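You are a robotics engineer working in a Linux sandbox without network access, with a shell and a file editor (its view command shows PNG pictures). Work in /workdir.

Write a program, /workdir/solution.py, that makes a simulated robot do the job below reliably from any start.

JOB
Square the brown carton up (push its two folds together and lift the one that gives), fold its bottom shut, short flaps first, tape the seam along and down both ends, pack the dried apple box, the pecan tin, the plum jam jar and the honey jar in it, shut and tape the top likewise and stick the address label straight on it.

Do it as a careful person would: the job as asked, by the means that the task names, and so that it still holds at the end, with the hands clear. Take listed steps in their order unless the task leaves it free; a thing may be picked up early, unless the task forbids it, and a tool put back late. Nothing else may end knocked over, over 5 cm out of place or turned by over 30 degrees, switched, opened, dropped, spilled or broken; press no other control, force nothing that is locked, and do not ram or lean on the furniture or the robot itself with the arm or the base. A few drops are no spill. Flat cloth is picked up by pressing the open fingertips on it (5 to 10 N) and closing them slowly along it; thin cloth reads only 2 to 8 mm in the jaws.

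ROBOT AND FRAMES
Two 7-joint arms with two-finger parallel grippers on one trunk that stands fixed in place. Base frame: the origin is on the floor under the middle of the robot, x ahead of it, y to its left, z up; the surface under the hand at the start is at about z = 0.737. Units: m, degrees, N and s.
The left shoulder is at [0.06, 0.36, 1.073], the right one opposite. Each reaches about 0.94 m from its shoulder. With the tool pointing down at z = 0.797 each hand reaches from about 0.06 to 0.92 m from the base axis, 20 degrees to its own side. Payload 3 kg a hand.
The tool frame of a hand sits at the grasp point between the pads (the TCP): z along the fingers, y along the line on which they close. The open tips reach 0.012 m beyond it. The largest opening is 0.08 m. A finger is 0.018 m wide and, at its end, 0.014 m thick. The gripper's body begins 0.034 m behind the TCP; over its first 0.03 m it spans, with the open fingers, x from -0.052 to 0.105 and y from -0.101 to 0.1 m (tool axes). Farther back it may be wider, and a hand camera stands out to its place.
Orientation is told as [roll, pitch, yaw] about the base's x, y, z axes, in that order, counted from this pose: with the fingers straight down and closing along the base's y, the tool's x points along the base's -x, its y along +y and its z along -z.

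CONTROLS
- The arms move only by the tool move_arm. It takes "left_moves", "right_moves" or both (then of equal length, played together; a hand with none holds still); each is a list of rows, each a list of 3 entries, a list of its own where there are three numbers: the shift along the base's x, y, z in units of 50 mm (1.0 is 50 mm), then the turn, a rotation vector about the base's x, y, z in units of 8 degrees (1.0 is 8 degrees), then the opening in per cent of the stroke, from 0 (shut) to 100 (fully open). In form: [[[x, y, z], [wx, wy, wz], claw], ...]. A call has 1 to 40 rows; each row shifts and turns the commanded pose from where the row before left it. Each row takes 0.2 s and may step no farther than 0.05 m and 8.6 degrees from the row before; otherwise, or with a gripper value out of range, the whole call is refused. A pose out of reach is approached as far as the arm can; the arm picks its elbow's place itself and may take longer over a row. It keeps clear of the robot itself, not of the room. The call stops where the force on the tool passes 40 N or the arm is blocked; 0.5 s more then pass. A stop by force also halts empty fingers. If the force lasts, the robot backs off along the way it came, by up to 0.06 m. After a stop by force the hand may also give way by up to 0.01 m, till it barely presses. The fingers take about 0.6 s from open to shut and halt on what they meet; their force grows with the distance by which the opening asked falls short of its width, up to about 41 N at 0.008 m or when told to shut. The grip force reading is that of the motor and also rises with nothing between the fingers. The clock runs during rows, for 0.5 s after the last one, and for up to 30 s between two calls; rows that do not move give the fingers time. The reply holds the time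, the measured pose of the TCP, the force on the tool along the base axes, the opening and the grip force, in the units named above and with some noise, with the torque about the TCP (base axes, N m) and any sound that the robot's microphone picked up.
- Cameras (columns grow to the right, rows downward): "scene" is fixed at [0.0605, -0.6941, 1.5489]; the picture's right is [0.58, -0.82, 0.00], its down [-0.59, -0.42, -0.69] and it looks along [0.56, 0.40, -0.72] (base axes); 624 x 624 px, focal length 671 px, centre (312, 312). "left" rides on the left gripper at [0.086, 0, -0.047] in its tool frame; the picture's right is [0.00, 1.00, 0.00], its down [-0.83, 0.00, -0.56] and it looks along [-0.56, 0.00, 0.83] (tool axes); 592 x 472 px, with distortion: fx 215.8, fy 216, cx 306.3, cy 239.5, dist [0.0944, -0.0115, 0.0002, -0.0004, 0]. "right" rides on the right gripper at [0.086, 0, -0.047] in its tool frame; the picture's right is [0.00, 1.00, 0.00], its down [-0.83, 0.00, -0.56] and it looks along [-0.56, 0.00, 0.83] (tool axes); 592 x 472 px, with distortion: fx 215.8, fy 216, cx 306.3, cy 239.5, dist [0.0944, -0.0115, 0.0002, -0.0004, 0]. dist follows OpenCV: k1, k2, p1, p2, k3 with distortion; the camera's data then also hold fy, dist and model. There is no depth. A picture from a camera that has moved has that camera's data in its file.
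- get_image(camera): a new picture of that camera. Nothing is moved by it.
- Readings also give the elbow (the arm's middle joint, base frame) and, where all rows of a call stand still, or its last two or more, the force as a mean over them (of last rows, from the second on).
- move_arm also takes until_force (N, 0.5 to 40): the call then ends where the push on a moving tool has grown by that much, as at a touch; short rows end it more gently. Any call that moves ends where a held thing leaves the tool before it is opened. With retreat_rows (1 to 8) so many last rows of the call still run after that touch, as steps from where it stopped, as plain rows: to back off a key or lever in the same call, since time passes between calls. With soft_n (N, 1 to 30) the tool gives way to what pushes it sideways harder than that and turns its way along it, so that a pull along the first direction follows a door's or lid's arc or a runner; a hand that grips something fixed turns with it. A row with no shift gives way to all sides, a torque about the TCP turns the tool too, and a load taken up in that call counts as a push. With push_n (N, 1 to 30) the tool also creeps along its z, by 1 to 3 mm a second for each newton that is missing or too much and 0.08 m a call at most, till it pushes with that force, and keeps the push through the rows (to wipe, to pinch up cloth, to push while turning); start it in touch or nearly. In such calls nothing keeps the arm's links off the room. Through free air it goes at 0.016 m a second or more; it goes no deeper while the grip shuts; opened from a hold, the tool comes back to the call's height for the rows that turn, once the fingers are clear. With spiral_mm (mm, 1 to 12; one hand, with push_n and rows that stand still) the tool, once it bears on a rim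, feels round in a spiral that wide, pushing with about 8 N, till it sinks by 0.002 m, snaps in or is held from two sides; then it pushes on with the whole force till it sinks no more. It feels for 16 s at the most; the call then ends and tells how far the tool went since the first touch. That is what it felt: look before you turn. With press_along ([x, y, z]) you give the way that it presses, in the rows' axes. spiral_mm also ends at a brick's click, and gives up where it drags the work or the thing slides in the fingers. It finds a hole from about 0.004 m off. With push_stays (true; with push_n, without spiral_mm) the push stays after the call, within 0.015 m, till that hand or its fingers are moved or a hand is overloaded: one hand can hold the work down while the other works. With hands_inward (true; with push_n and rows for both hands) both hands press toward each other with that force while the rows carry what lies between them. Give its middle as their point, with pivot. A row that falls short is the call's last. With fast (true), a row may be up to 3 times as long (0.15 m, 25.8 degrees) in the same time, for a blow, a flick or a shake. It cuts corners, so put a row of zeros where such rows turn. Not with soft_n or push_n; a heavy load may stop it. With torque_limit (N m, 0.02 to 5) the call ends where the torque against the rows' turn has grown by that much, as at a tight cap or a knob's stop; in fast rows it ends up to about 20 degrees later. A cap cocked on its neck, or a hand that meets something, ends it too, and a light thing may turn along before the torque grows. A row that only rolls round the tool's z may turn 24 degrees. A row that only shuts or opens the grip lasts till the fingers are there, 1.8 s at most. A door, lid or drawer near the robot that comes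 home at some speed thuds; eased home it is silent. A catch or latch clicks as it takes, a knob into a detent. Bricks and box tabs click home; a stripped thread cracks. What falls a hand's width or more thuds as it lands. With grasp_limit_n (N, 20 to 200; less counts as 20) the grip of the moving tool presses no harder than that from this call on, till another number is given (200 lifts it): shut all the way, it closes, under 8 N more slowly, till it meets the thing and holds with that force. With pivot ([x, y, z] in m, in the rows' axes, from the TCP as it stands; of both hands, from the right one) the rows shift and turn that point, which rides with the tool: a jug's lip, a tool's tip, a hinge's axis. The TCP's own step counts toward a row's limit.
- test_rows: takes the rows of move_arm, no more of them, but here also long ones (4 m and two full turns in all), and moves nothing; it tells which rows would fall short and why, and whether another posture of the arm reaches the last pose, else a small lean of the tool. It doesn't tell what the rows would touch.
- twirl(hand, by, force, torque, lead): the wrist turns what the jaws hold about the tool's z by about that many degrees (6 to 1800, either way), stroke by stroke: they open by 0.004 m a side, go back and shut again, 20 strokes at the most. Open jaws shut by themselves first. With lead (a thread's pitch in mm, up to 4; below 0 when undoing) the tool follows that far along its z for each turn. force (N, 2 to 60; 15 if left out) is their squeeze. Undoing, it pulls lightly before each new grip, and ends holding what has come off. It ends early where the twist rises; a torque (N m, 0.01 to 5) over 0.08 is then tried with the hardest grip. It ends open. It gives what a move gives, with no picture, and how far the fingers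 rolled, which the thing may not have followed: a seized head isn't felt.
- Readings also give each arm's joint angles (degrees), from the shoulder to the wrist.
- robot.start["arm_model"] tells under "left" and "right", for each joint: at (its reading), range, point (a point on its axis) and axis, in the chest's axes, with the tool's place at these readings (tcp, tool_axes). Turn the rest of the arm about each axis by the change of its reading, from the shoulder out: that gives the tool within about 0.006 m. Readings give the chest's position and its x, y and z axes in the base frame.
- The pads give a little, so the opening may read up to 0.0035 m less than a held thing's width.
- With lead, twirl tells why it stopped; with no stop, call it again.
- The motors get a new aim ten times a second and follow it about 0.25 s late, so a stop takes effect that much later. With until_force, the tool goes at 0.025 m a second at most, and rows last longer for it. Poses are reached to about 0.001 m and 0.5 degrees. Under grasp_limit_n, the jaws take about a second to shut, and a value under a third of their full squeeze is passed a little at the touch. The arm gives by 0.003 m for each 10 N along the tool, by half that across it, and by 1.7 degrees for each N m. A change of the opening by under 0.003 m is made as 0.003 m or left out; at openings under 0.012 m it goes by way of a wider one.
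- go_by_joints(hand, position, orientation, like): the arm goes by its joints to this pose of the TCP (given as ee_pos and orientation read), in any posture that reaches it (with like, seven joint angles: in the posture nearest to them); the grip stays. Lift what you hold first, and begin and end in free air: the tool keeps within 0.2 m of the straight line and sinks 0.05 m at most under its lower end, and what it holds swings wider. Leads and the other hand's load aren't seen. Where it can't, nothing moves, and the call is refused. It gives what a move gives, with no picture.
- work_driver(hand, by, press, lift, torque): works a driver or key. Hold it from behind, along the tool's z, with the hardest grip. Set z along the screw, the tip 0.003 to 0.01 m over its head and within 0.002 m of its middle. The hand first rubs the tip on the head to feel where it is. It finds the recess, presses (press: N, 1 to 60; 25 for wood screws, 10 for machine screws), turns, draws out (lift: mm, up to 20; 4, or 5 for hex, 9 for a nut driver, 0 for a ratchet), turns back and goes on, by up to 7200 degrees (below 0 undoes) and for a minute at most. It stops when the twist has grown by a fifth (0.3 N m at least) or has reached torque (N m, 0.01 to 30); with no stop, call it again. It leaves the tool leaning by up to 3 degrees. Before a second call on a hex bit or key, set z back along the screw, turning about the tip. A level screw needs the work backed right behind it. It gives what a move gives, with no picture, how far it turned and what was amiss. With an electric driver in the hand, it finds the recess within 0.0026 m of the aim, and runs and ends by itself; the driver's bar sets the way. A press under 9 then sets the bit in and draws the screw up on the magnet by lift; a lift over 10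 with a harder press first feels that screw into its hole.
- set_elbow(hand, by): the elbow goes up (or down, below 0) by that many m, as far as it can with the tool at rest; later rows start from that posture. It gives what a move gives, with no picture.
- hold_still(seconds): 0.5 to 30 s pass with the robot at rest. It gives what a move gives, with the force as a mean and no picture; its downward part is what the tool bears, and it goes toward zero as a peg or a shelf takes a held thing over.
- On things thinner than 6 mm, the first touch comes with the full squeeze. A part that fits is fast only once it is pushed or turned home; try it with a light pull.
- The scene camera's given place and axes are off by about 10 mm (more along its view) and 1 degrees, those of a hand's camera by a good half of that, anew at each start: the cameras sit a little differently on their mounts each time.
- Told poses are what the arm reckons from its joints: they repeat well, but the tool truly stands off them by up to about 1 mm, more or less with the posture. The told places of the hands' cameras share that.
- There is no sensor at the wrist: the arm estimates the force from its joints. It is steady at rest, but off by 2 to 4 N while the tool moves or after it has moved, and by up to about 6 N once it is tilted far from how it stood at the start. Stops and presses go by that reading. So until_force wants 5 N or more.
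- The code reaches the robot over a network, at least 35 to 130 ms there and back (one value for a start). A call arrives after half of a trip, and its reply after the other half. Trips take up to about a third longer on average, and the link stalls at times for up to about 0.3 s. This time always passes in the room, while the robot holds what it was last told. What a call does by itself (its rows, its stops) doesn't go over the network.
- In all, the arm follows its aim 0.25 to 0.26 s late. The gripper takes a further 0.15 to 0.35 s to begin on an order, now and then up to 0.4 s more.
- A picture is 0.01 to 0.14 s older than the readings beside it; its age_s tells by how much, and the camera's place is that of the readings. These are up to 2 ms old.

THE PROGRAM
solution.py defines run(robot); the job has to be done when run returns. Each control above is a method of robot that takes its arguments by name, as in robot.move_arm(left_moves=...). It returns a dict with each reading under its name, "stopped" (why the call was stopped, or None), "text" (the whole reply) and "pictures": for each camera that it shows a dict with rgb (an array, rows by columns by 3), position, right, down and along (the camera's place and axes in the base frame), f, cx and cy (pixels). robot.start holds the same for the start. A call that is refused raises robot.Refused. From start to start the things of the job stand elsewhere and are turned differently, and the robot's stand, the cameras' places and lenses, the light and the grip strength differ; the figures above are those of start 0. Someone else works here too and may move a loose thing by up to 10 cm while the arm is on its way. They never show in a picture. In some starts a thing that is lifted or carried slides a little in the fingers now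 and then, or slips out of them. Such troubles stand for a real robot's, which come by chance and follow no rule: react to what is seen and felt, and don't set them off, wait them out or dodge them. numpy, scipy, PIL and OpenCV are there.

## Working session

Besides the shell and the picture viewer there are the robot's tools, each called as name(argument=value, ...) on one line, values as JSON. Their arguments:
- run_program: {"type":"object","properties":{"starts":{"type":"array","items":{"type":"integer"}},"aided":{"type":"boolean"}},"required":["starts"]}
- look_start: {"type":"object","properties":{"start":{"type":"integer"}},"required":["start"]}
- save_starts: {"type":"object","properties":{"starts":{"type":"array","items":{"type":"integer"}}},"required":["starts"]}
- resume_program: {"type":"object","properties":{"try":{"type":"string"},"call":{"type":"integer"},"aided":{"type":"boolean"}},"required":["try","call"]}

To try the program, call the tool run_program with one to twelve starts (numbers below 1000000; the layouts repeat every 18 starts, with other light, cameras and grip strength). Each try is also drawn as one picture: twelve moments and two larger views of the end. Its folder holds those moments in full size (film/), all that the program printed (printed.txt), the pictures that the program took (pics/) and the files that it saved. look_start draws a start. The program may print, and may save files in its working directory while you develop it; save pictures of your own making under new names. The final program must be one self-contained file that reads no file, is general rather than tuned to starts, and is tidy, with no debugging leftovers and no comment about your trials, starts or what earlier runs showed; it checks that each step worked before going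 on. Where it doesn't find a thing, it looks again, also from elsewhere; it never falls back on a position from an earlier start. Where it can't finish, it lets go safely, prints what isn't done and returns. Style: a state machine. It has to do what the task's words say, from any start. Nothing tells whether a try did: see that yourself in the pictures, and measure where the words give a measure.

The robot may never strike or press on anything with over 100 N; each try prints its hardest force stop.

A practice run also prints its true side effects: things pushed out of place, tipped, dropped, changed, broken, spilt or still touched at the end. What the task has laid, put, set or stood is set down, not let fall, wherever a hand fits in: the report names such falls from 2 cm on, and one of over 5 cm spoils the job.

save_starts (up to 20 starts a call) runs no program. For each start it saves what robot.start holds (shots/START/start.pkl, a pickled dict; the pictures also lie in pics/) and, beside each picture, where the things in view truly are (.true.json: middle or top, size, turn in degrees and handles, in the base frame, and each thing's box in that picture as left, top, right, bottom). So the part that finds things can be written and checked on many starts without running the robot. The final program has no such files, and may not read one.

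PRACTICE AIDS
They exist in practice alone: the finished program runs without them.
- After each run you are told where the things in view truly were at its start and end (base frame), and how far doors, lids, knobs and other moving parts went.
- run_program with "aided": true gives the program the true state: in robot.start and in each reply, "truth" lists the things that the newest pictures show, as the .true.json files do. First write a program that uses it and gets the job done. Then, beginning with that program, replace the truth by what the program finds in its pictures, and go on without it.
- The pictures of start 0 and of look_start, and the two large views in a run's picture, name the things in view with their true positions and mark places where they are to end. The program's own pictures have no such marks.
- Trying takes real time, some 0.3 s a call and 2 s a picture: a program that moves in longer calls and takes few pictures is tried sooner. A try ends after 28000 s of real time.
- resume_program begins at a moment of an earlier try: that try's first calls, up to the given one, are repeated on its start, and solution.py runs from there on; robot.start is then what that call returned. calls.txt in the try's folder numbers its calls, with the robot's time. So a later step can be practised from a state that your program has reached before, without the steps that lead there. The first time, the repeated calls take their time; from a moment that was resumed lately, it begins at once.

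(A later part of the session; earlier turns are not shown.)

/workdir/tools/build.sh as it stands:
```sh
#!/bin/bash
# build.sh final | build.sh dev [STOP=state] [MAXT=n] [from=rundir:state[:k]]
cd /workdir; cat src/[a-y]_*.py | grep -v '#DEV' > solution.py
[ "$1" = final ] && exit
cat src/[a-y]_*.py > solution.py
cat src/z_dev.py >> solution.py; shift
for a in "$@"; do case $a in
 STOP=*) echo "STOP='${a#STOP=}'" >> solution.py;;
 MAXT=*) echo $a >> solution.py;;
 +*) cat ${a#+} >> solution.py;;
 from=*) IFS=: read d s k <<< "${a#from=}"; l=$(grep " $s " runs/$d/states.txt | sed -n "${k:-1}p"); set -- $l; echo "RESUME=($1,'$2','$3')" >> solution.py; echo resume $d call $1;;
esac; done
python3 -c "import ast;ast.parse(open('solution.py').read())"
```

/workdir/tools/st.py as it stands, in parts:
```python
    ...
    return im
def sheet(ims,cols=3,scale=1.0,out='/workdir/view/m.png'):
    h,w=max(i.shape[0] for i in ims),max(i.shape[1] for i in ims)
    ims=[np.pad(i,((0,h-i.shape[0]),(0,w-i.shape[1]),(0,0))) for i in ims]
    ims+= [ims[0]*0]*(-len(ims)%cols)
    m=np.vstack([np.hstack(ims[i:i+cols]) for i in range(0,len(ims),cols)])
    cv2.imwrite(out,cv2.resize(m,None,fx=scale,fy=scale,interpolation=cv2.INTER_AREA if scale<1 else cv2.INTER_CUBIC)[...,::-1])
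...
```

```bash
cd /workdir && ls runs/080_start2007/pics | head -8; cat runs/080_start2007/pics/$(ls runs/080_start2007/pics | grep json | sed -n 5p) | head -c 700; echo; awk '$4=="get_image"{n++; printf "%d:%s@%s ", n,$1,$2}' runs/080_start2007/calls.txt | cut -c1-3000
cat > tools/pics.py <<'E'
"""pics.py RUNDIR cols scale n n a-b ... : sheet of a run's pictures"""
import sys,glob,cv2,numpy as np
F={}
for f in sorted(glob.glob('/workdir/runs/%s/pics/*.png'%sys.argv[1])): F.setdefault(int(f.split('/')[-1].split('_')[0]),f)
cols,scale=int(sys.argv[2]),float(sys.argv[3]); ns=[]
for a in sys.argv[4:]:
    if '-' in a[1:]: lo,hi=map(int,a.split('-')); ns+=[n for n in F if lo<=n<=hi]
    else: ns.append(int(a) if int(a)>=0 else list(F)[int(a)])
ims=[cv2.putText(cv2.imread(F[n]),F[n].split('/')[-1][:5],(5,35),0,1.2,(0,255,255),3) for n in ns]; ims+=[ims[0]*0]*(-len(ims)%cols)
m=np.vstack([np.hstack(ims[i:i+cols]) for i in range(0,len(ims),cols)])
cv2.imwrite('/workdir/view/m.png',cv2.resize(m,None,fx=scale,fy=scale,interpolation=cv2.INTER_AREA))
E
```

```text
000_left.json
000_left.png
000_right.json
000_right.png
000_scene.json
000_scene.png
002_left.json
002_left.png
{"position": [0.4915, -0.4194, 1.1957], "right": [-0.0002, 1.0, 0.0004], "down": [0.9493, 0.0, 0.3144], "along": [0.3144, 0.0004, -0.9493], "f": 215.8, "cx": 306.3, "cy": 239.5, "fy": 216.0, "dist": [0.0944, -0.0115, 0.0002, -0.0004, 0], "model": "radial", "age_s": 0.042}
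1:2@1.9 2:3@2.0 3:7@10.5 4:9@13.8 5:11@17.1 6:14@25.2 7:16@27.5 8:18@30.2 9:27@59.4 10:28@59.5 11:31@66.5 12:33@70.1 13:44@99.7 14:55@123.7 15:56@123.8 16:59@131.0 17:61@133.4 18:64@142.9 19:67@151.8 20:69@154.6 21:71@157.3 22:73@158.7 23:76@166.2 24:78@169.5 25:81@177.4 26:84@184.8 27:87@190.9 28:90@199.3 29:91@199.5 30:94@206.6 31:97@211.9 32:110@245.3 33:122@276.4 34:125@284.1 35:128@290.7 36:130@292.1 37:132@294.3 38:135@300.9 39:137@304.2 40:140@312.1 41:143@319.6 42:146@325.9 43:149@334.1 44:150@334.2 45:153@341.0 46:157@349.6 47:160@356.4 48:162@362.1 49:167@369.8 50:172@377.8 51:177@385.7 52:182@393.4 53:189@411.2 54:190@411.4 55:193@418.4 56:196@425.6 57:199@432.5 58:202@438.8 59:205@445.2 60:208@451.7 61:210@454.9 62:213@462.8 63:223@484.8 64:224@484.9 65:227@491.4 66:232@505.9 67:235@512.6 68:238@519.1 69:241@525.5 70:244@532.0 71:246@535.2 72:249@543.2 73:251@546.9 74:252@547.0 75:284@602.7 76:285@602.9 77:287@604.2 78:288@604.4 79:300@635.4 80:301@635.5 81:303@637.1 82:304@637.3 83:312@667.0 84:313@667.1 85:323@691.5 86:324@691.6 87:336@724.4 88:337@724.6 89:340@732.7 90:342@735.5 91:350@760.8 92:352@763.3 93:397@842.8 94:398@842.9 95:402@851.1 96:404@857.4 97:406@864.8 98:408@869.7 99:409@869.8 100:413@875.5 101:416@883.3 102:420@891.0 103:422@892.4 104:424@894.6 105:427@901.0 106:429@904.2 107:433@913.7 108:436@921.1 109:440@928.3 110:443@937.0 111:444@937.1 112:448@942.8 113:451@950.7 114:455@958.2 115:457@959.6 116:459@961.9 117:462@968.2 118:464@971.6 119:468@980.5 120:470@984.4 121:475@992.3 122:477@997.3 123:479@999.5 124:481@1001.7 125:484@1008.2 126:486@1011.4 127:488@1016.2 128:492@1023.7 129:494@1027.4 130:499@1034.9 131:504@1042.5 132:511@1060.5 133:512@1060.7 134:516@1066.5 135:519@1073.6 136:523@1081.0 137:526@1087.6 138:530@1094.6 139:533@1101.8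 140:535@1105.2 141:539@1113.9 142:541@1117.8 143:546@1125.6 144:551@1133.4 145:556@1140.7 146:561@1148.3 147:568@1166.4 148:569@1166.5 149:573@1172.1 150:576@1179.9 151:580@1187.6 152:582@1189.1 153:584@1191.5 154:587@1197.9 155:589@1201.1 156:593@1209.9 157:596@1217.4 158:600@1225.3 159:603@1232.5 160:604@1232.6 161:608@1238.9 162:611@1246.0 163:615@1253.6 164:617@1255.0 165:619@1257.3 166:622@1264.1 167:624@1267.4 168:628@1276.2 169:630@1279.6 170:631@1279.7 
```

```bash
cd /workdir && python3 tools/pics.py 080_start2007 5 .6 44-97
```

```text
(no output)
```

View /workdir/view/m.png

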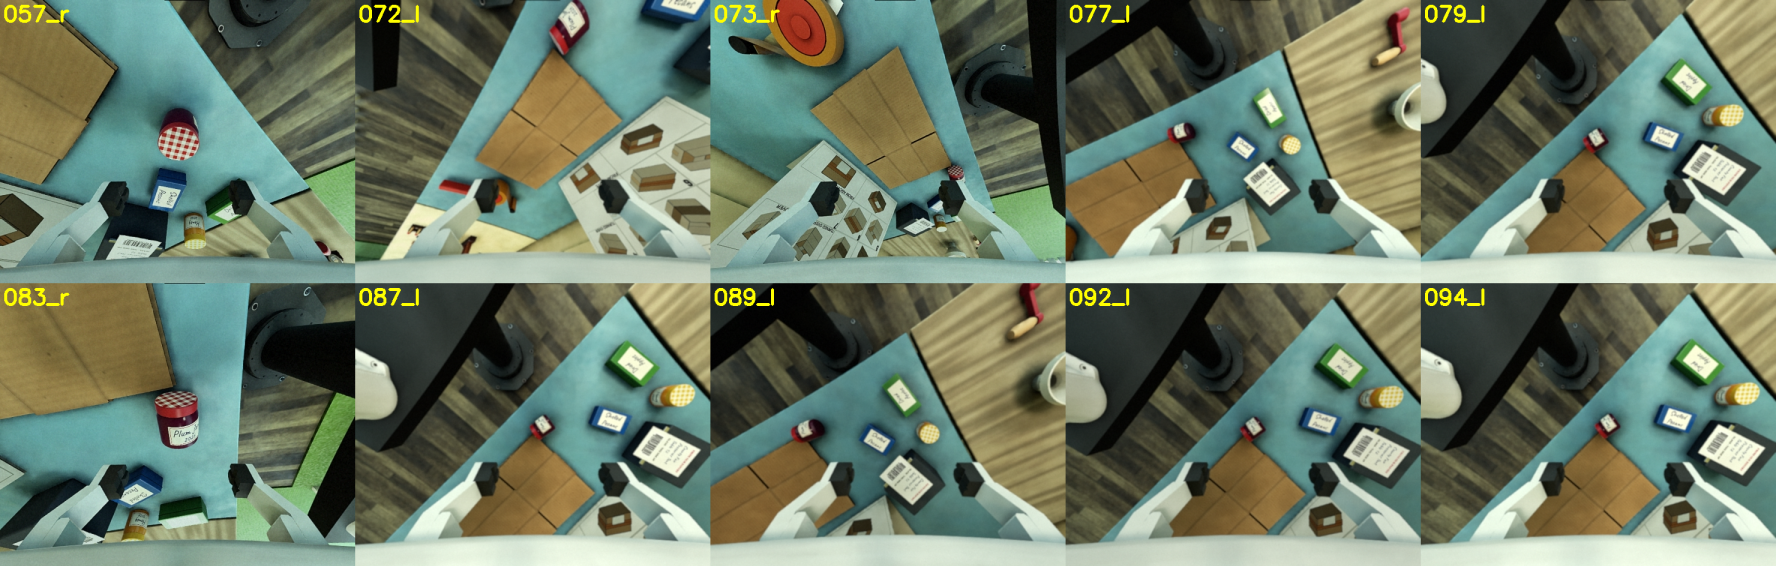

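```bash
cd /workdir && ls runs/080_start2007/pics | grep png | tr '\n' ' ' | sed 's/.png//g; s/_left/l/g; s/_right/r/g'; python3 tools/pics.py 080_start2007 6 .55 95-250
```

```text
000l 000r 000_scene 002l 003r 008r 011r 013r 017l 020l 022l 035l 036r 040l 042l 057r 072l 073r 077l 079l 083r 087l 089l 092l 094l 098r 100r 104l 107r 111l 115l 116r 119l 123l 138r 152l 155r 158l 161l 163l 166r 168r 172l 175r 179l 182l 183r 186l 191r 194l 196l 202l 207l 213l 218l 226l 227r 230l 233r 237l 240r 243l 247r 249r 252l 263l 264r 267l 273r 276l 279r 282l 286r 288r 291l 293l 294r 328l 329r 331l 332r 345l 346r 348l 349r 358l 359r 369l 370r 383l 384r 387r 390r 398l 400l 447l 448r 452r 454r 457r 459l 460r 464l 467r 471l 473l 475l 478r 480r 485l 488r 492l 495l 496r 500l 503r 507l 509l 512l 515r 517r 521l 523l 528l 530l 532l 534l 537r 539r 542r 546l 548l 553l 558l 565l 566r 570l 574r 578l 581r 585l 588r 590r 594l 596l 601l 607l 612l 617l 624l 625r 629l 632r 637l 639l 641l 644r 646r 650l 653r 657l 660l 661r 665l 668r 673l 675l 677l 680r 682r 686l 688l 689r 
```

View /workdir/view/m.png

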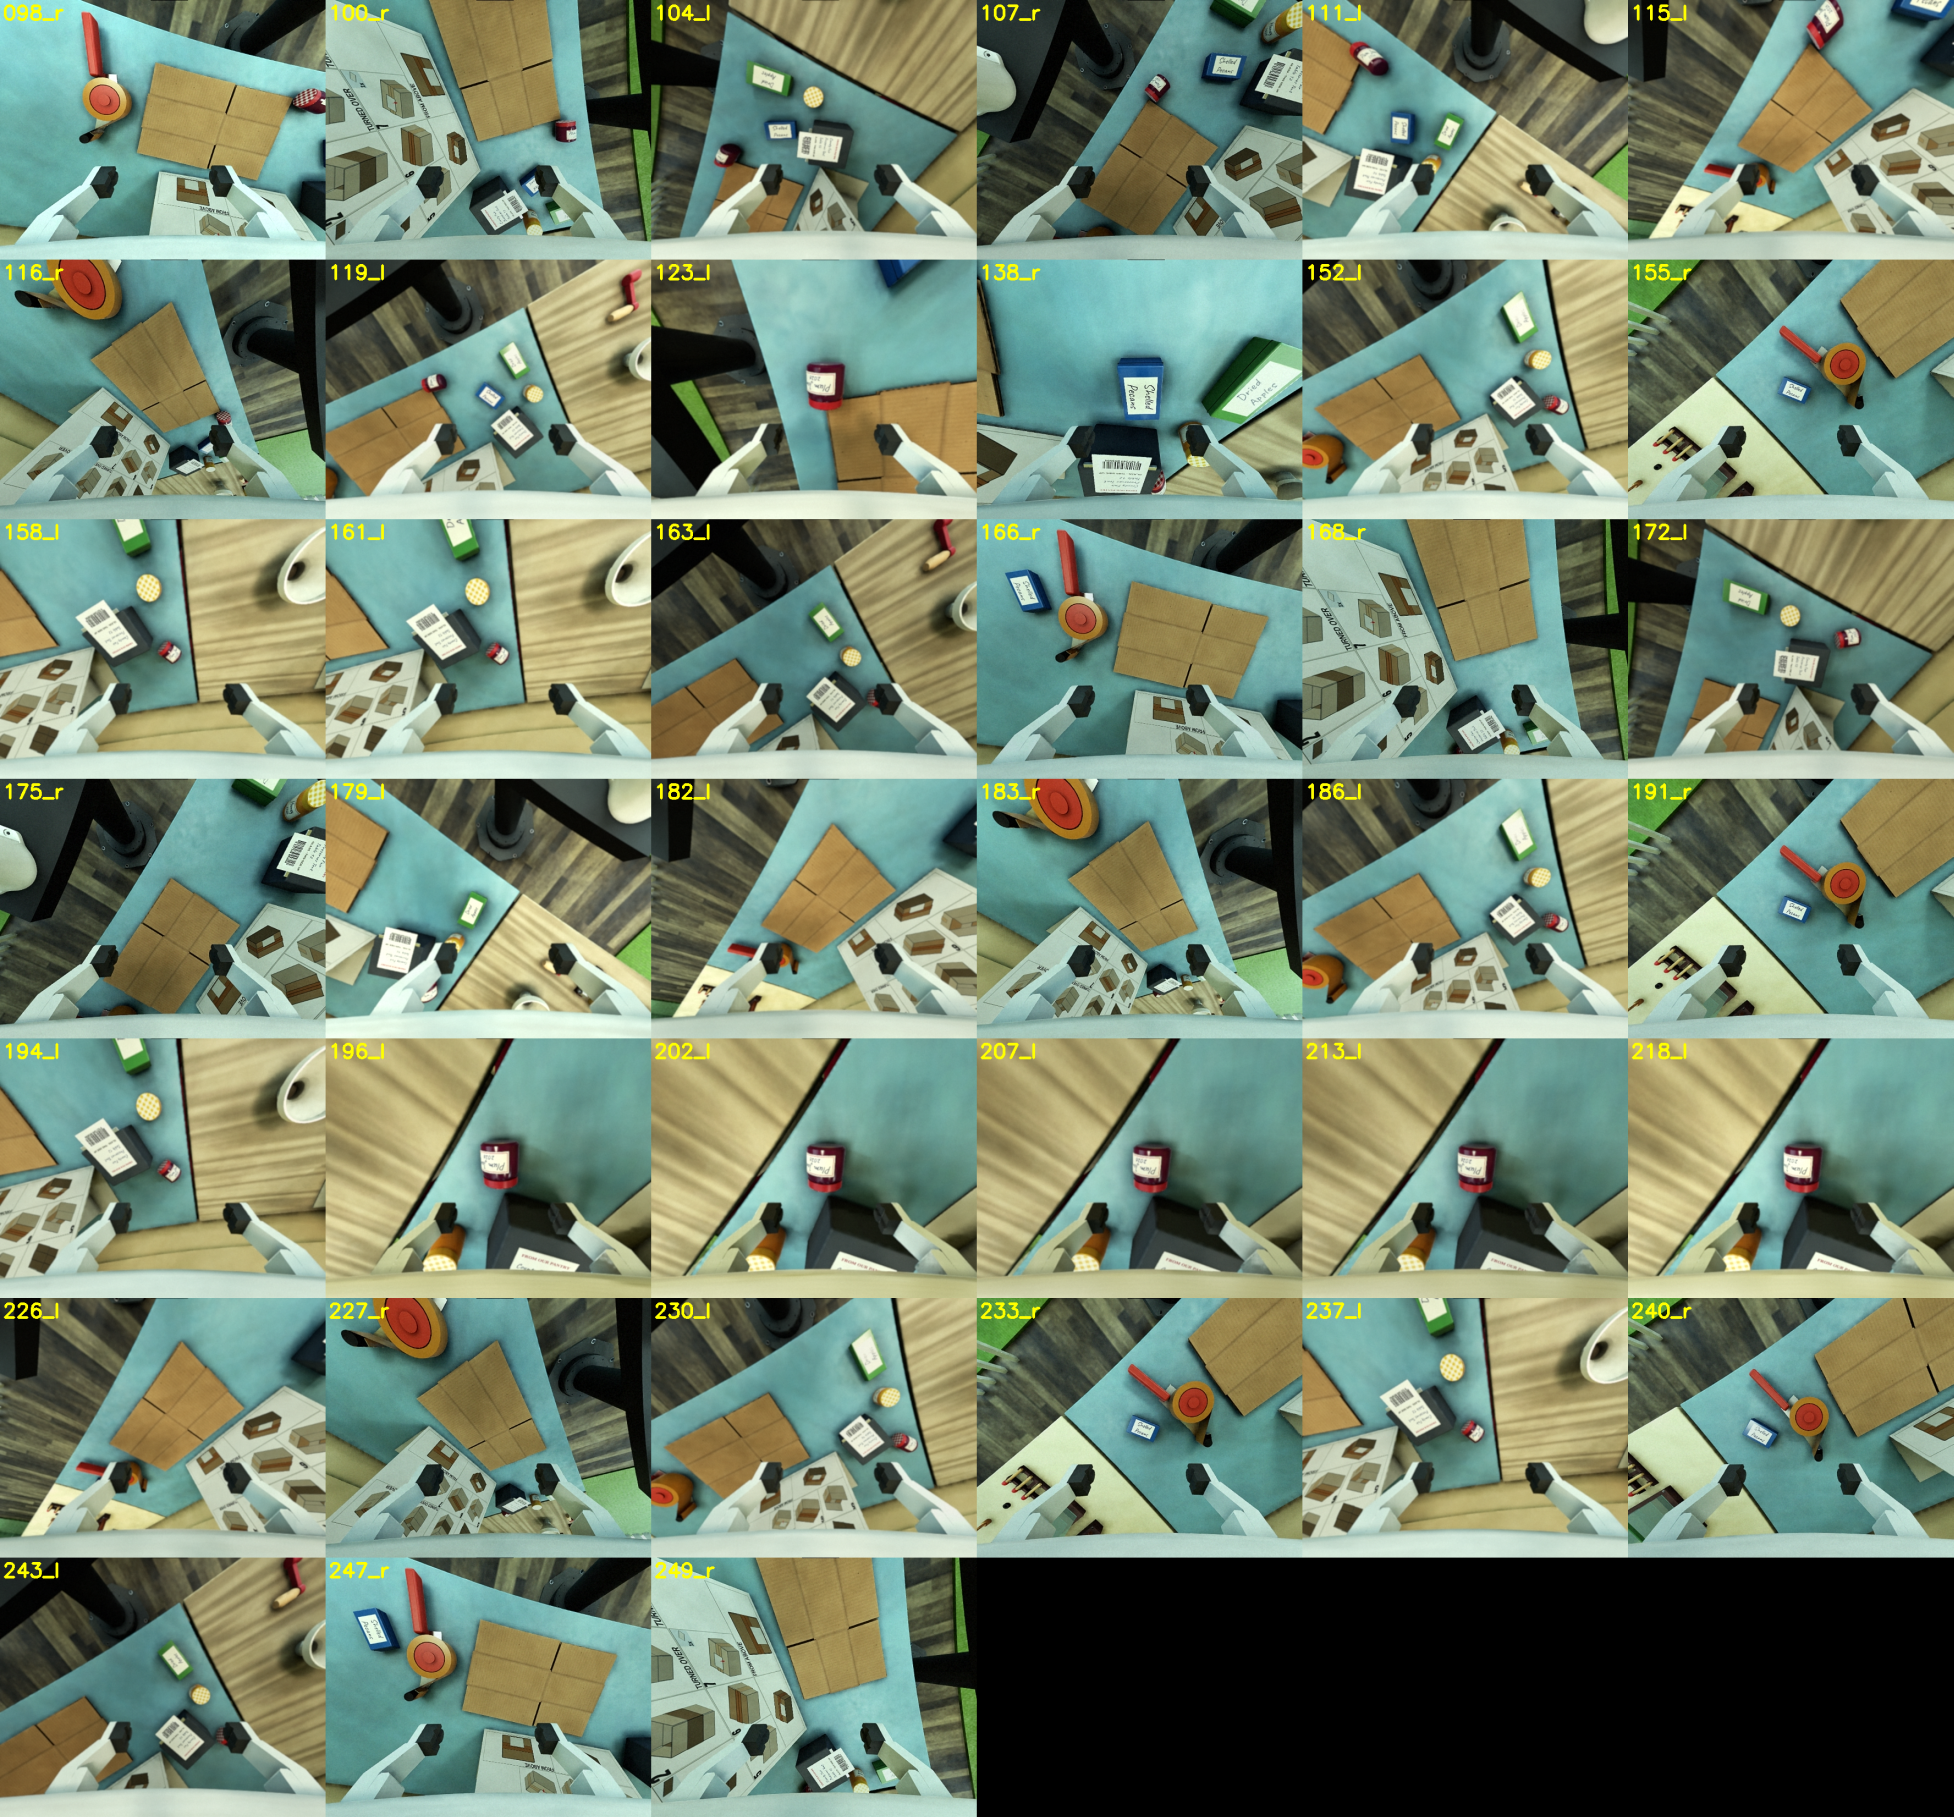

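```bash
cd /workdir && tools/build.sh dev STOP=stand; cat src/d_things.py; cat src/z_dev.py
```

```text
# --------------------------------------------------------------------------- the things

class Shape:
    """One way that a thing can rest: its solid, the blocks that bound it and the colours on and round it."""

    def __init__(self, solid, probes, turns, inner, outer="table", bounds=None):
        self.solid, self.probes, self.turns = solid, probes, turns
        self.inner, self.outer, self.bounds = inner, outer, bounds or solid
        self.size = np.ptp(corners_of(solid), axis=0)

    def find(self, views, table, places):
        """The best match among the places (x, y, 0) on a table of that height."""
        first = scores(views, self.probes[:2], places, table)
        poses = (places[np.argsort(-first)[:500], None] + grid([0], [0], self.turns)).reshape(-1, 3)
        score, matches = scores(views, self.probes, poses, table), []
        while len(matches) < 4 and score.max() >= (0.45 if matches else 0):
            guess = poses[score.argmax()]
            pose, edges = fit(views, lambda p: placed(self.solid, p, table), guess, (0.01, 0.01, 8),
                              self.inner, self.outer)
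            met = [scores(views, [probe], pose[None], table)[0] for probe in self.probes]
            weakest = min(share / probe[2] for share, probe in zip(met, self.probes) if probe[2] > 0.25)
            matches.append(Found(self, pose, table, (0.6 * sum(met) + 0.4 * edges) * min(1, 0.7 + weakest)))
            score[np.linalg.norm((poses - guess)[:, :2], axis=1) < 0.05] = 0
        return max(matches, key=lambda match: match.trust)


class Frame:
    """A level frame on the table."""

    def __init__(self, pose, table):
        self.pose, self.yaw = vec(*pose[:3]), pose[2]
        self.origin, self.axes = vec(pose[0], pose[1], table), rot(Z, pose[2])

    def at(self, x, y, z):
        return self.origin + self.axes @ vec(x, y, z)

    def moved(self, along):
        return Frame([*self.at(along, 0, 0)[:2], self.yaw], self.origin[2])

    def __call__(self, *poses):
        """These tool poses, given in this frame, in the base frame."""
        return [(self.origin + self.axes @ place, self.axes @ axes) for place, axes in poses]

    def local(self, points):
        return (points - self.origin) @ self.axes


class Found(Frame):
    """Where a thing was seen, and how far the pictures bear that out (0 to 1)."""

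    def __init__(self, shape, pose, table, trust):
        super().__init__(pose, table)
        self.shape, self.trust = shape, trust
        self.blocks = placed(shape.bounds, pose, table)


def box_shape(length, width, height, colour):
    probes = [(frame(length - 0.012, width - 0.008, height - 0.004), colour, 0.4),
              (grid(span(0, 0.04, 0.01), (-0.01, 0.01), [height / 2]), colour + " white", 0.3),
              (frame(length + 0.04, width + 0.04, height / 2), "not " + colour, 0.3)]
    bounds = [block(length + 0.005, width + 0.005, height)]
    return Shape([block(length, width, height)], probes, range(0, 180, 10), "not table card", bounds=bounds)


def jar_shape(top):
    probes = [(np.vstack([circle(0.008, JAR_HEIGHT), circle(0.016, JAR_HEIGHT)]), top, 0.5),
              (circle(0.02, JAR_HEIGHT / 2), "not table", 0.2),
              (circle(0.042, JAR_HEIGHT), "not white " + top, 0.3)]
    bounds = [drum(JAR_RADIUS + 0.004, JAR_HEIGHT)]
    return Shape([drum(JAR_RADIUS, JAR_HEIGHT)], probes, [0], "not table", bounds=bounds)


def lying_jar_shape(colour):
    probes = [(frame(0.044, 0.036, JAR_RADIUS), colour, 0.4), (circle(0.012, JAR_RADIUS), colour + " white cream", 0.3),
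              (circle(0.052, JAR_RADIUS), "not " + colour, 0.3)]
    solid = resting([drum(JAR_RADIUS, JAR_HEIGHT, z=-JAR_HEIGHT / 2)], rot(Y, 90))
    return Shape(solid, probes, range(0, 180, 10), "not table", bounds=[block(0.062, 0.056, 2 * JAR_RADIUS)])


def gun_shape():
    """The origin is the middle of the roll; x points to the nose."""
    handle = block(0.127, 0.021, 0.027, -0.1255, -0.027, 0.016)
    probes = [(circle(0.02, 0.057), "red", 0.3), (circle(0.047, 0.056), "orange", 0.3),
              (grid(span(-0.13, 0.05, 0.01), [-0.027], [0.04]), "red pink", 0.4)]
    bounds = [drum(0.058, 0.058), handle, block(0.08, 0.06, 0.058, 0.08, -0.045)]
    return Shape([drum(0.054, 0.049, z=0.006), handle], probes, range(0, 360, 4), "orange red", bounds=bounds)


def overturned_gun_shape():
    """The tape gun with its side plate up, which hides half of the roll."""
    handle = block(0.127, 0.021, 0.027, -0.1255, 0.027, 0.01)
    rim = circle(0.045, 0.052)
    probes = [(rim, "not table", 0.15), (rim, "orange", 0.05), (rim[rim[:, 1] < -0.02], "orange", 0.26),
              (grid(span(-0.135, 0.04, 0.01), [0.027], [0.033]), "red pink", 0.3),
              (grid(span(-0.01, 0.05, 0.025), (0.005, 0.03), [0.057]), "not orange red", 0.26)]
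    bounds = [drum(0.058, 0.062), handle, block(0.08, 0.06, 0.07, 0.08, 0.045)]
    solid = [drum(0.054, 0.049, z=0.004), handle, block(0.11, 0.058, 0.002, -0.022, 0.016, 0.054)]
    return Shape(solid, probes, range(0, 360, 4), "not table", bounds=bounds)


def standing_gun_shape():
    """The tape gun on its roller and the end of its handle, with the side plate to its left."""
    probes = [(circle(0.018, 0.1), "orange card", 0.14), (circle(0.03, 0.08), "orange red card", 0.26),
              (grid(span(-0.135, 0.04, 0.01), [0], [0.02]), "red pink", 0.3),
              (grid(span(-0.14, 0.03, 0.015), (-0.04, 0.04), [0.01]), "table", 0.1),
              (grid(span(0, 0.03, 0.015), (-0.06, 0.06), [0.07]), "not orange red", 0.2)]
    parts = gun_shape().solid + [block(0.11, 0.058, 0.002, -0.022, -0.016)]
    solid = resting([part - Z * 0.03 for part in parts], rot(Y, -7) @ rot(X, 90))
    return Shape(solid, probes, range(0, 360, 4), "not table", bounds=[block(0.32, 0.06, 0.115, -0.035)])


def label_shape():
    """The label on its feeder; x points from its free end into the feeder."""
    probes = [(frame(0.104, 0.068, FEEDER_HEIGHT), "white", 0.5),
              (frame(0.14, 0.1, FEEDER_HEIGHT), "table dark card", 0.5)]
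    return Shape([block(0.115, 0.077, 0.001, z=FEEDER_HEIGHT)], probes, range(-72, 73, 6), "white", "table dark card",
                 [block(0.142, 0.12, FEEDER_HEIGHT + 0.003, 0.014)])


def laid_label_shape():
    probes = [(frame(0.104, 0.068, 0), "white", 0.5), (frame(0.14, 0.1, 0), "not white", 0.5)]
    return Shape([block(0.115, 0.077, 0.001)], probes, range(-90, 90, 6), "white", "not white")


def leaflet_shape():
    """The origin is the middle of its lower edge; x points to where it leans."""
    up = vec(sin(28), 0, cos(28))
    across = span(0, 0.2, 0.025)
    probes = [(grid([0], (-0.02, 0, 0.02), [0]) + up * 0.015, "paper", 0.05),
              (grid([-0.015], (-0.02, 0, 0.02), [0]), "table card", 0.05),
              (np.vstack([grid([0], across, [0]) + up * rise for rise in (0.015, 0.04)]), "paper", 0.4),
              (grid([-0.015], across, [0]), "table card", 0.3),
              (grid([0.01], (-0.25, -0.235, 0.235, 0.25), [0]), "not paper", 0.2)]
    board, with_stand = (slab(-Y * 0.211, Y * 0.422, up * 0.3, np.cross(Y, up) * depth) for depth in (0.003, 0.17))
    return Shape([board], probes, range(-45, 46, 3), "paper", bounds=[with_stand])


JAR_RADIUS, JAR_HEIGHT, FEEDER_HEIGHT = 0.0255, 0.057, 0.075
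APPLES, PECANS, JAM, HONEY = GOODS = ("dried apple box", "pecan tin", "plum jam jar", "honey jar")
CARTON, GUN, LABEL, LEAFLET = "carton", "tape gun", "address label", "leaflet"
STANDING_GUN, LAID_LABEL = standing_gun_shape(), laid_label_shape()
SHAPES = {
    APPLES: [box_shape(0.105, 0.052, 0.034, "green"), box_shape(0.105, 0.034, 0.052, "green")],
    PECANS: [box_shape(0.09, 0.054, 0.03, "blue"), box_shape(0.09, 0.03, 0.054, "blue")],
    JAM: [jar_shape("pink"), lying_jar_shape("plum"), jar_shape("plum")],
    HONEY: [jar_shape("cream"), lying_jar_shape("orange"), jar_shape("orange")],
    GUN: [gun_shape(), overturned_gun_shape(), STANDING_GUN],
    LABEL: [label_shape()],
    LEAFLET: [leaflet_shape()],
}


def table_outline(views, table):
    """The corners of the table's top: it lies where the most of its colour and the least of others is seen."""
    xs, ys, poses, score = span(0.75, 0.6, 0.01), span(-0.2, 0.9, 0.01), [], []
    says = [1.0 * view.mask("table") - view.mask("not table paper card") for view in views]
    for yaw in range(-20, 21):
        cells = grid(xs, ys, [table]) @ rot(Z, yaw).T
        votes = np.sign(sum(view.lookup(say, view.project(cells)) for view, say in zip(views, says)))
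        score.append(cv2.blur(votes.reshape(len(xs), -1), (121, 71), borderType=cv2.BORDER_CONSTANT).ravel())
        poses.append(cells + Z * (yaw - table))
    pose = np.array(poses)[score > np.max(score) - 0.006].mean(0)
    return placed([block(0.695, 1.2, 1.0, z=-0.5)], pose, table)[0]



# ======================================================================= DEV ONLY
import pickle, base64, time, traceback, sys, zlib
np.set_printoptions(precision=1, suppress=True, linewidth=200)
TR = {}; FRESH = {}; NC = [0]; SHOTS = []
def log(*a):
    with open('log.txt', 'a') as f: print(*a, file=f)
def _f(v, k=1, d=0): return ','.join('%.*f' % (d, x * k) for x in v)
def _angles():
    return ' '.join(''.join(w[0] for w in n.split()[2:]) + '%d' % t['now'] for n, t in sorted(FRESH.items()) if 'now' in t and 'carton' in n and abs(t['now']) >= 2 and abs(t['now'] - 90) > 1 and 'back wall' not in n and 'right wall' not in n)
def _carton():
    t = FRESH.get('brown carton')
    return 'c%s y%.0f t%d' % (_f(t['centre'], 1000), t['yaw'], t['tilt']) if t else ''
def _take(r):
    tr = r.get('truth') or []
    if isinstance(tr, dict): tr = tr['things']
    FRESH.clear(); FRESH.update({t['name']: t for t in tr}); TR.update(FRESH)
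def _where():
    f = sys._getframe(2); out = []
    while f:
        if isinstance(f.f_locals.get('self'), Worker) and f.f_code.co_name not in ('go', 'both', 'run', 'wrapped', 'push_long_flaps', 'roll', 'push', 'pinch'): out.append(f.f_code.co_name)
        f = f.f_back
    return out[0] if out and out[0] != 'travel' else '>' + (out[1] if len(out) > 1 else '')
_call = Arms.call
def call(self, control, **k):
    NC[0] += 1
    try: r = _call(self, control, **k)
    except Trouble as e: log('#%d REFUSED' % NC[0], str(e)[:200]); raise
    _take(r)
    if control == 'get_image':
        h = k['camera']; p = dict(r['pictures'][h]); p['rgb'] = cv2.imencode('.png', np.asarray(p['rgb']))[1]
        with open('shots.pkl', 'ab') as f: pickle.dump(dict(n=NC[0], hand=h, pic=p, pose=self.pose(h), w=self.opening(h), T=dict(FRESH), tag=_where(), state=STATE[0]), f)
        log('#%d pic' % NC[0], h); return r
    hs = [h for h in HANDS if h + '_moves' in k or k.get('hand') == h or control == 'hold_still']
    s = ' | '.join('%s %s F%s w%.0f' % (h[0].upper(), _f(r[h + '_ee_pos'], 1000), _f(r[h + '_force']), r[h + '_grip_width'] * 1000) + (' M%s' % _f(r[h + '_moment'], 1, 1) if norm(r[h + '_moment']) > .45 else '') + (' e%.0f' % (1000 * norm(self.aim[h][0] - self.pose(h)[0])) if control == 'move_arm' and len(k[h + '_moves']) < 40 and norm(self.aim[h][0] - self.pose(h)[0]) > .003 else '') for h in hs)
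    extra = ' '.join(l for l in r['text'].split('\n') if not l.startswith(('left_', 'right_', 'chest', 't:')) and 'joints allow' not in l and ' so far' not in l)
    log('#%d' % NC[0], _where(), s, _angles(), _carton(), ('!! ' + extra[:230]) if extra.strip() and control != 'set_elbow' else '', '' if control in ('move_arm', 'hold_still') else control.upper())
    if 'reach' in extra or control == 'set_elbow' or control == 'go_by_joints' or any(r[h + '_joint angles'][5] < -5 or r[h + '_elbow'][2] < 1.15 for h in hs): log('    joints', *[_f(r[h + '_joint angles']) for h in hs])
    return r
Arms.call = call
def true_pose(name):
    t = FRESH.get({GUN: 'red tape gun'}.get(name, name)) or TR.get({GUN: 'red tape gun'}.get(name, name))
    if not t: return None
    p = vec(*t['centre'][:2], t['yaw'] + (90 if name in (LABEL, LEAFLET) else 0))
    p[:2] += (rot(Z, p[2]) @ {GUN: vec(.036, .0095 * cos(t['tilt']), 0), LEAFLET: vec(-.091, 0, 0)}.get(name, 0 * X))[:2]
    return p
def held_truth(place, axes):
    t = FRESH.get('red tape gun')
    return t and (GUN_GRASP[1] @ ((vec(*t['centre']) - place) @ axes) + GUN_GRASP[0]) * 1000 - (-36, -9.5, 29)
_match = Worker.match
def match(self, name, *a, **k):
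    m = _match(self, name, *a, **k); p = true_pose(name)
    log('   see', name, _f(m.pose, 1, 3), 'trust %.2f' % m.trust, 'shape%d' % SHAPES[name].index(m.shape), '' if p is None else 'err %s %.1f' % (_f(m.pose[:2] - p[:2], 1000), 0 if 'jar' in name else wrap(m.yaw - p[2], 180)), 'tilt%d' % TR[name]['tilt'] if TR.get(name, {}).get('tilt', 0) > 5 and name != LEAFLET else '')
    return m
Worker.match = match
_see = Worker.see_carton
def see_carton(self, *a, **k):
    r = _see(self, *a, **k); c = self.carton; s = ''
    for a, b in (('brown carton left wall', 'brown carton right wall'), ('brown carton', 'brown carton back wall')):
        if a in FRESH and b in FRESH: s = 'err %s' % _f(c.pose[:2] - (vec(*FRESH[a]['centre']) + FRESH[b]['centre'])[:2] / 2, 1000)
    if 'brown carton' in FRESH: s += ' yaw %.1f' % wrap(c.yaw - FRESH['brown carton']['yaw'], 180)
    log('   see carton', _f(c.pose, 1, 3), r, 'trust %.2f' % c.trust, s, '|', _angles()); return r
Worker.see_carton = see_carton
STATE = ['']
def dump(job):
    d = {k: v for k, v in job.__dict__.items() if k not in ('arms', 'room', 'squaring', 'closing', 'held', 'reserved')}
    d['gun_place'] = job.gun_place and job.gun_place.pose
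    d['cams'] = {h: c.__dict__ for h, c in job.arms.cameras.items()}; d['claw'] = job.arms.claw
    d['room'] = job.room.table, job.room.top, {n: (f.pose, f.shape.solid if n == CARTON else SHAPES[n].index(f.shape)) for n, f in job.room.things.items()}
    return base64.b64encode(zlib.compress(pickle.dumps(d))).decode()
def load(job, text):
    d = pickle.loads(zlib.decompress(base64.b64decode(text)))
    for h, c in d.pop('cams').items(): job.arms.cameras[h].__dict__.update({'card_hue': vec(.19, -.51), **c})
    job.packing = d.get('packing', False); d.pop('res', 0); d.pop('flip_shift', 0)
    job.arms.claw = d.pop('claw'); z, top, things = d.pop('room'); job.room = Room(z, top)
    for n, (p, s) in things.items():
        if n == CARTON: job.note_carton(s, p)
        else: job.room.things[n] = Found(SHAPES[n][s], p, z, 1)
    d['gun_place'] = Found(SHAPES[GUN][0], things[GUN][0] if d['gun_place'] is None else d['gun_place'], z, 1) if GUN in things or d['gun_place'] is not None else None
    d.pop('visits'); job.__dict__.update(d)
def _wrap(name):
    inner = getattr(Job, name)
    def wrapped(self):
        STATE[0] = name
        log('== %s @%d t%.0f real%.0f' % (name, NC[0], self.arms.reading['t'], time.time() - T0))
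        with open('states.txt', 'a') as f: print(NC[0], name, dump(self), file=f)
        if name == STOP: raise SystemExit
        try: return inner(self)
        except Trouble as e:
            log('TROUBLE', name, e); NT[0] += 1
            if NT[0] > MAXT: raise SystemExit
            raise
    setattr(Job, name, wrapped)
for _n in Job.STEPS: _wrap(_n)
_feel = Job.feel_table
def feel(self):
    z = self.room.table; _feel(self); t = TR.get('red tape gun') or TR.get('pecan tin')
    if t: log('   table seen %.1f felt %.1f' % tuple(1000 * (v - t['foot_top_z'][0]) for v in (z, self.room.table)))
Job.feel_table = feel
T0 = time.time(); NT = [0]; STOP = None; RESUME = None; MAXT = 2
def run(robot):
    _take(robot.start); job = Job(robot)
    try:
        if RESUME: NC[0] = RESUME[0]; load(job, RESUME[2]); job.run(RESUME[1])
        else: job.run()
    except SystemExit: pass
    except Exception: log('CRASH', traceback.format_exc())
    log('END', STATE[0], 't%.0f real%.0f' % (job.arms.reading['t'], time.time() - T0))
```

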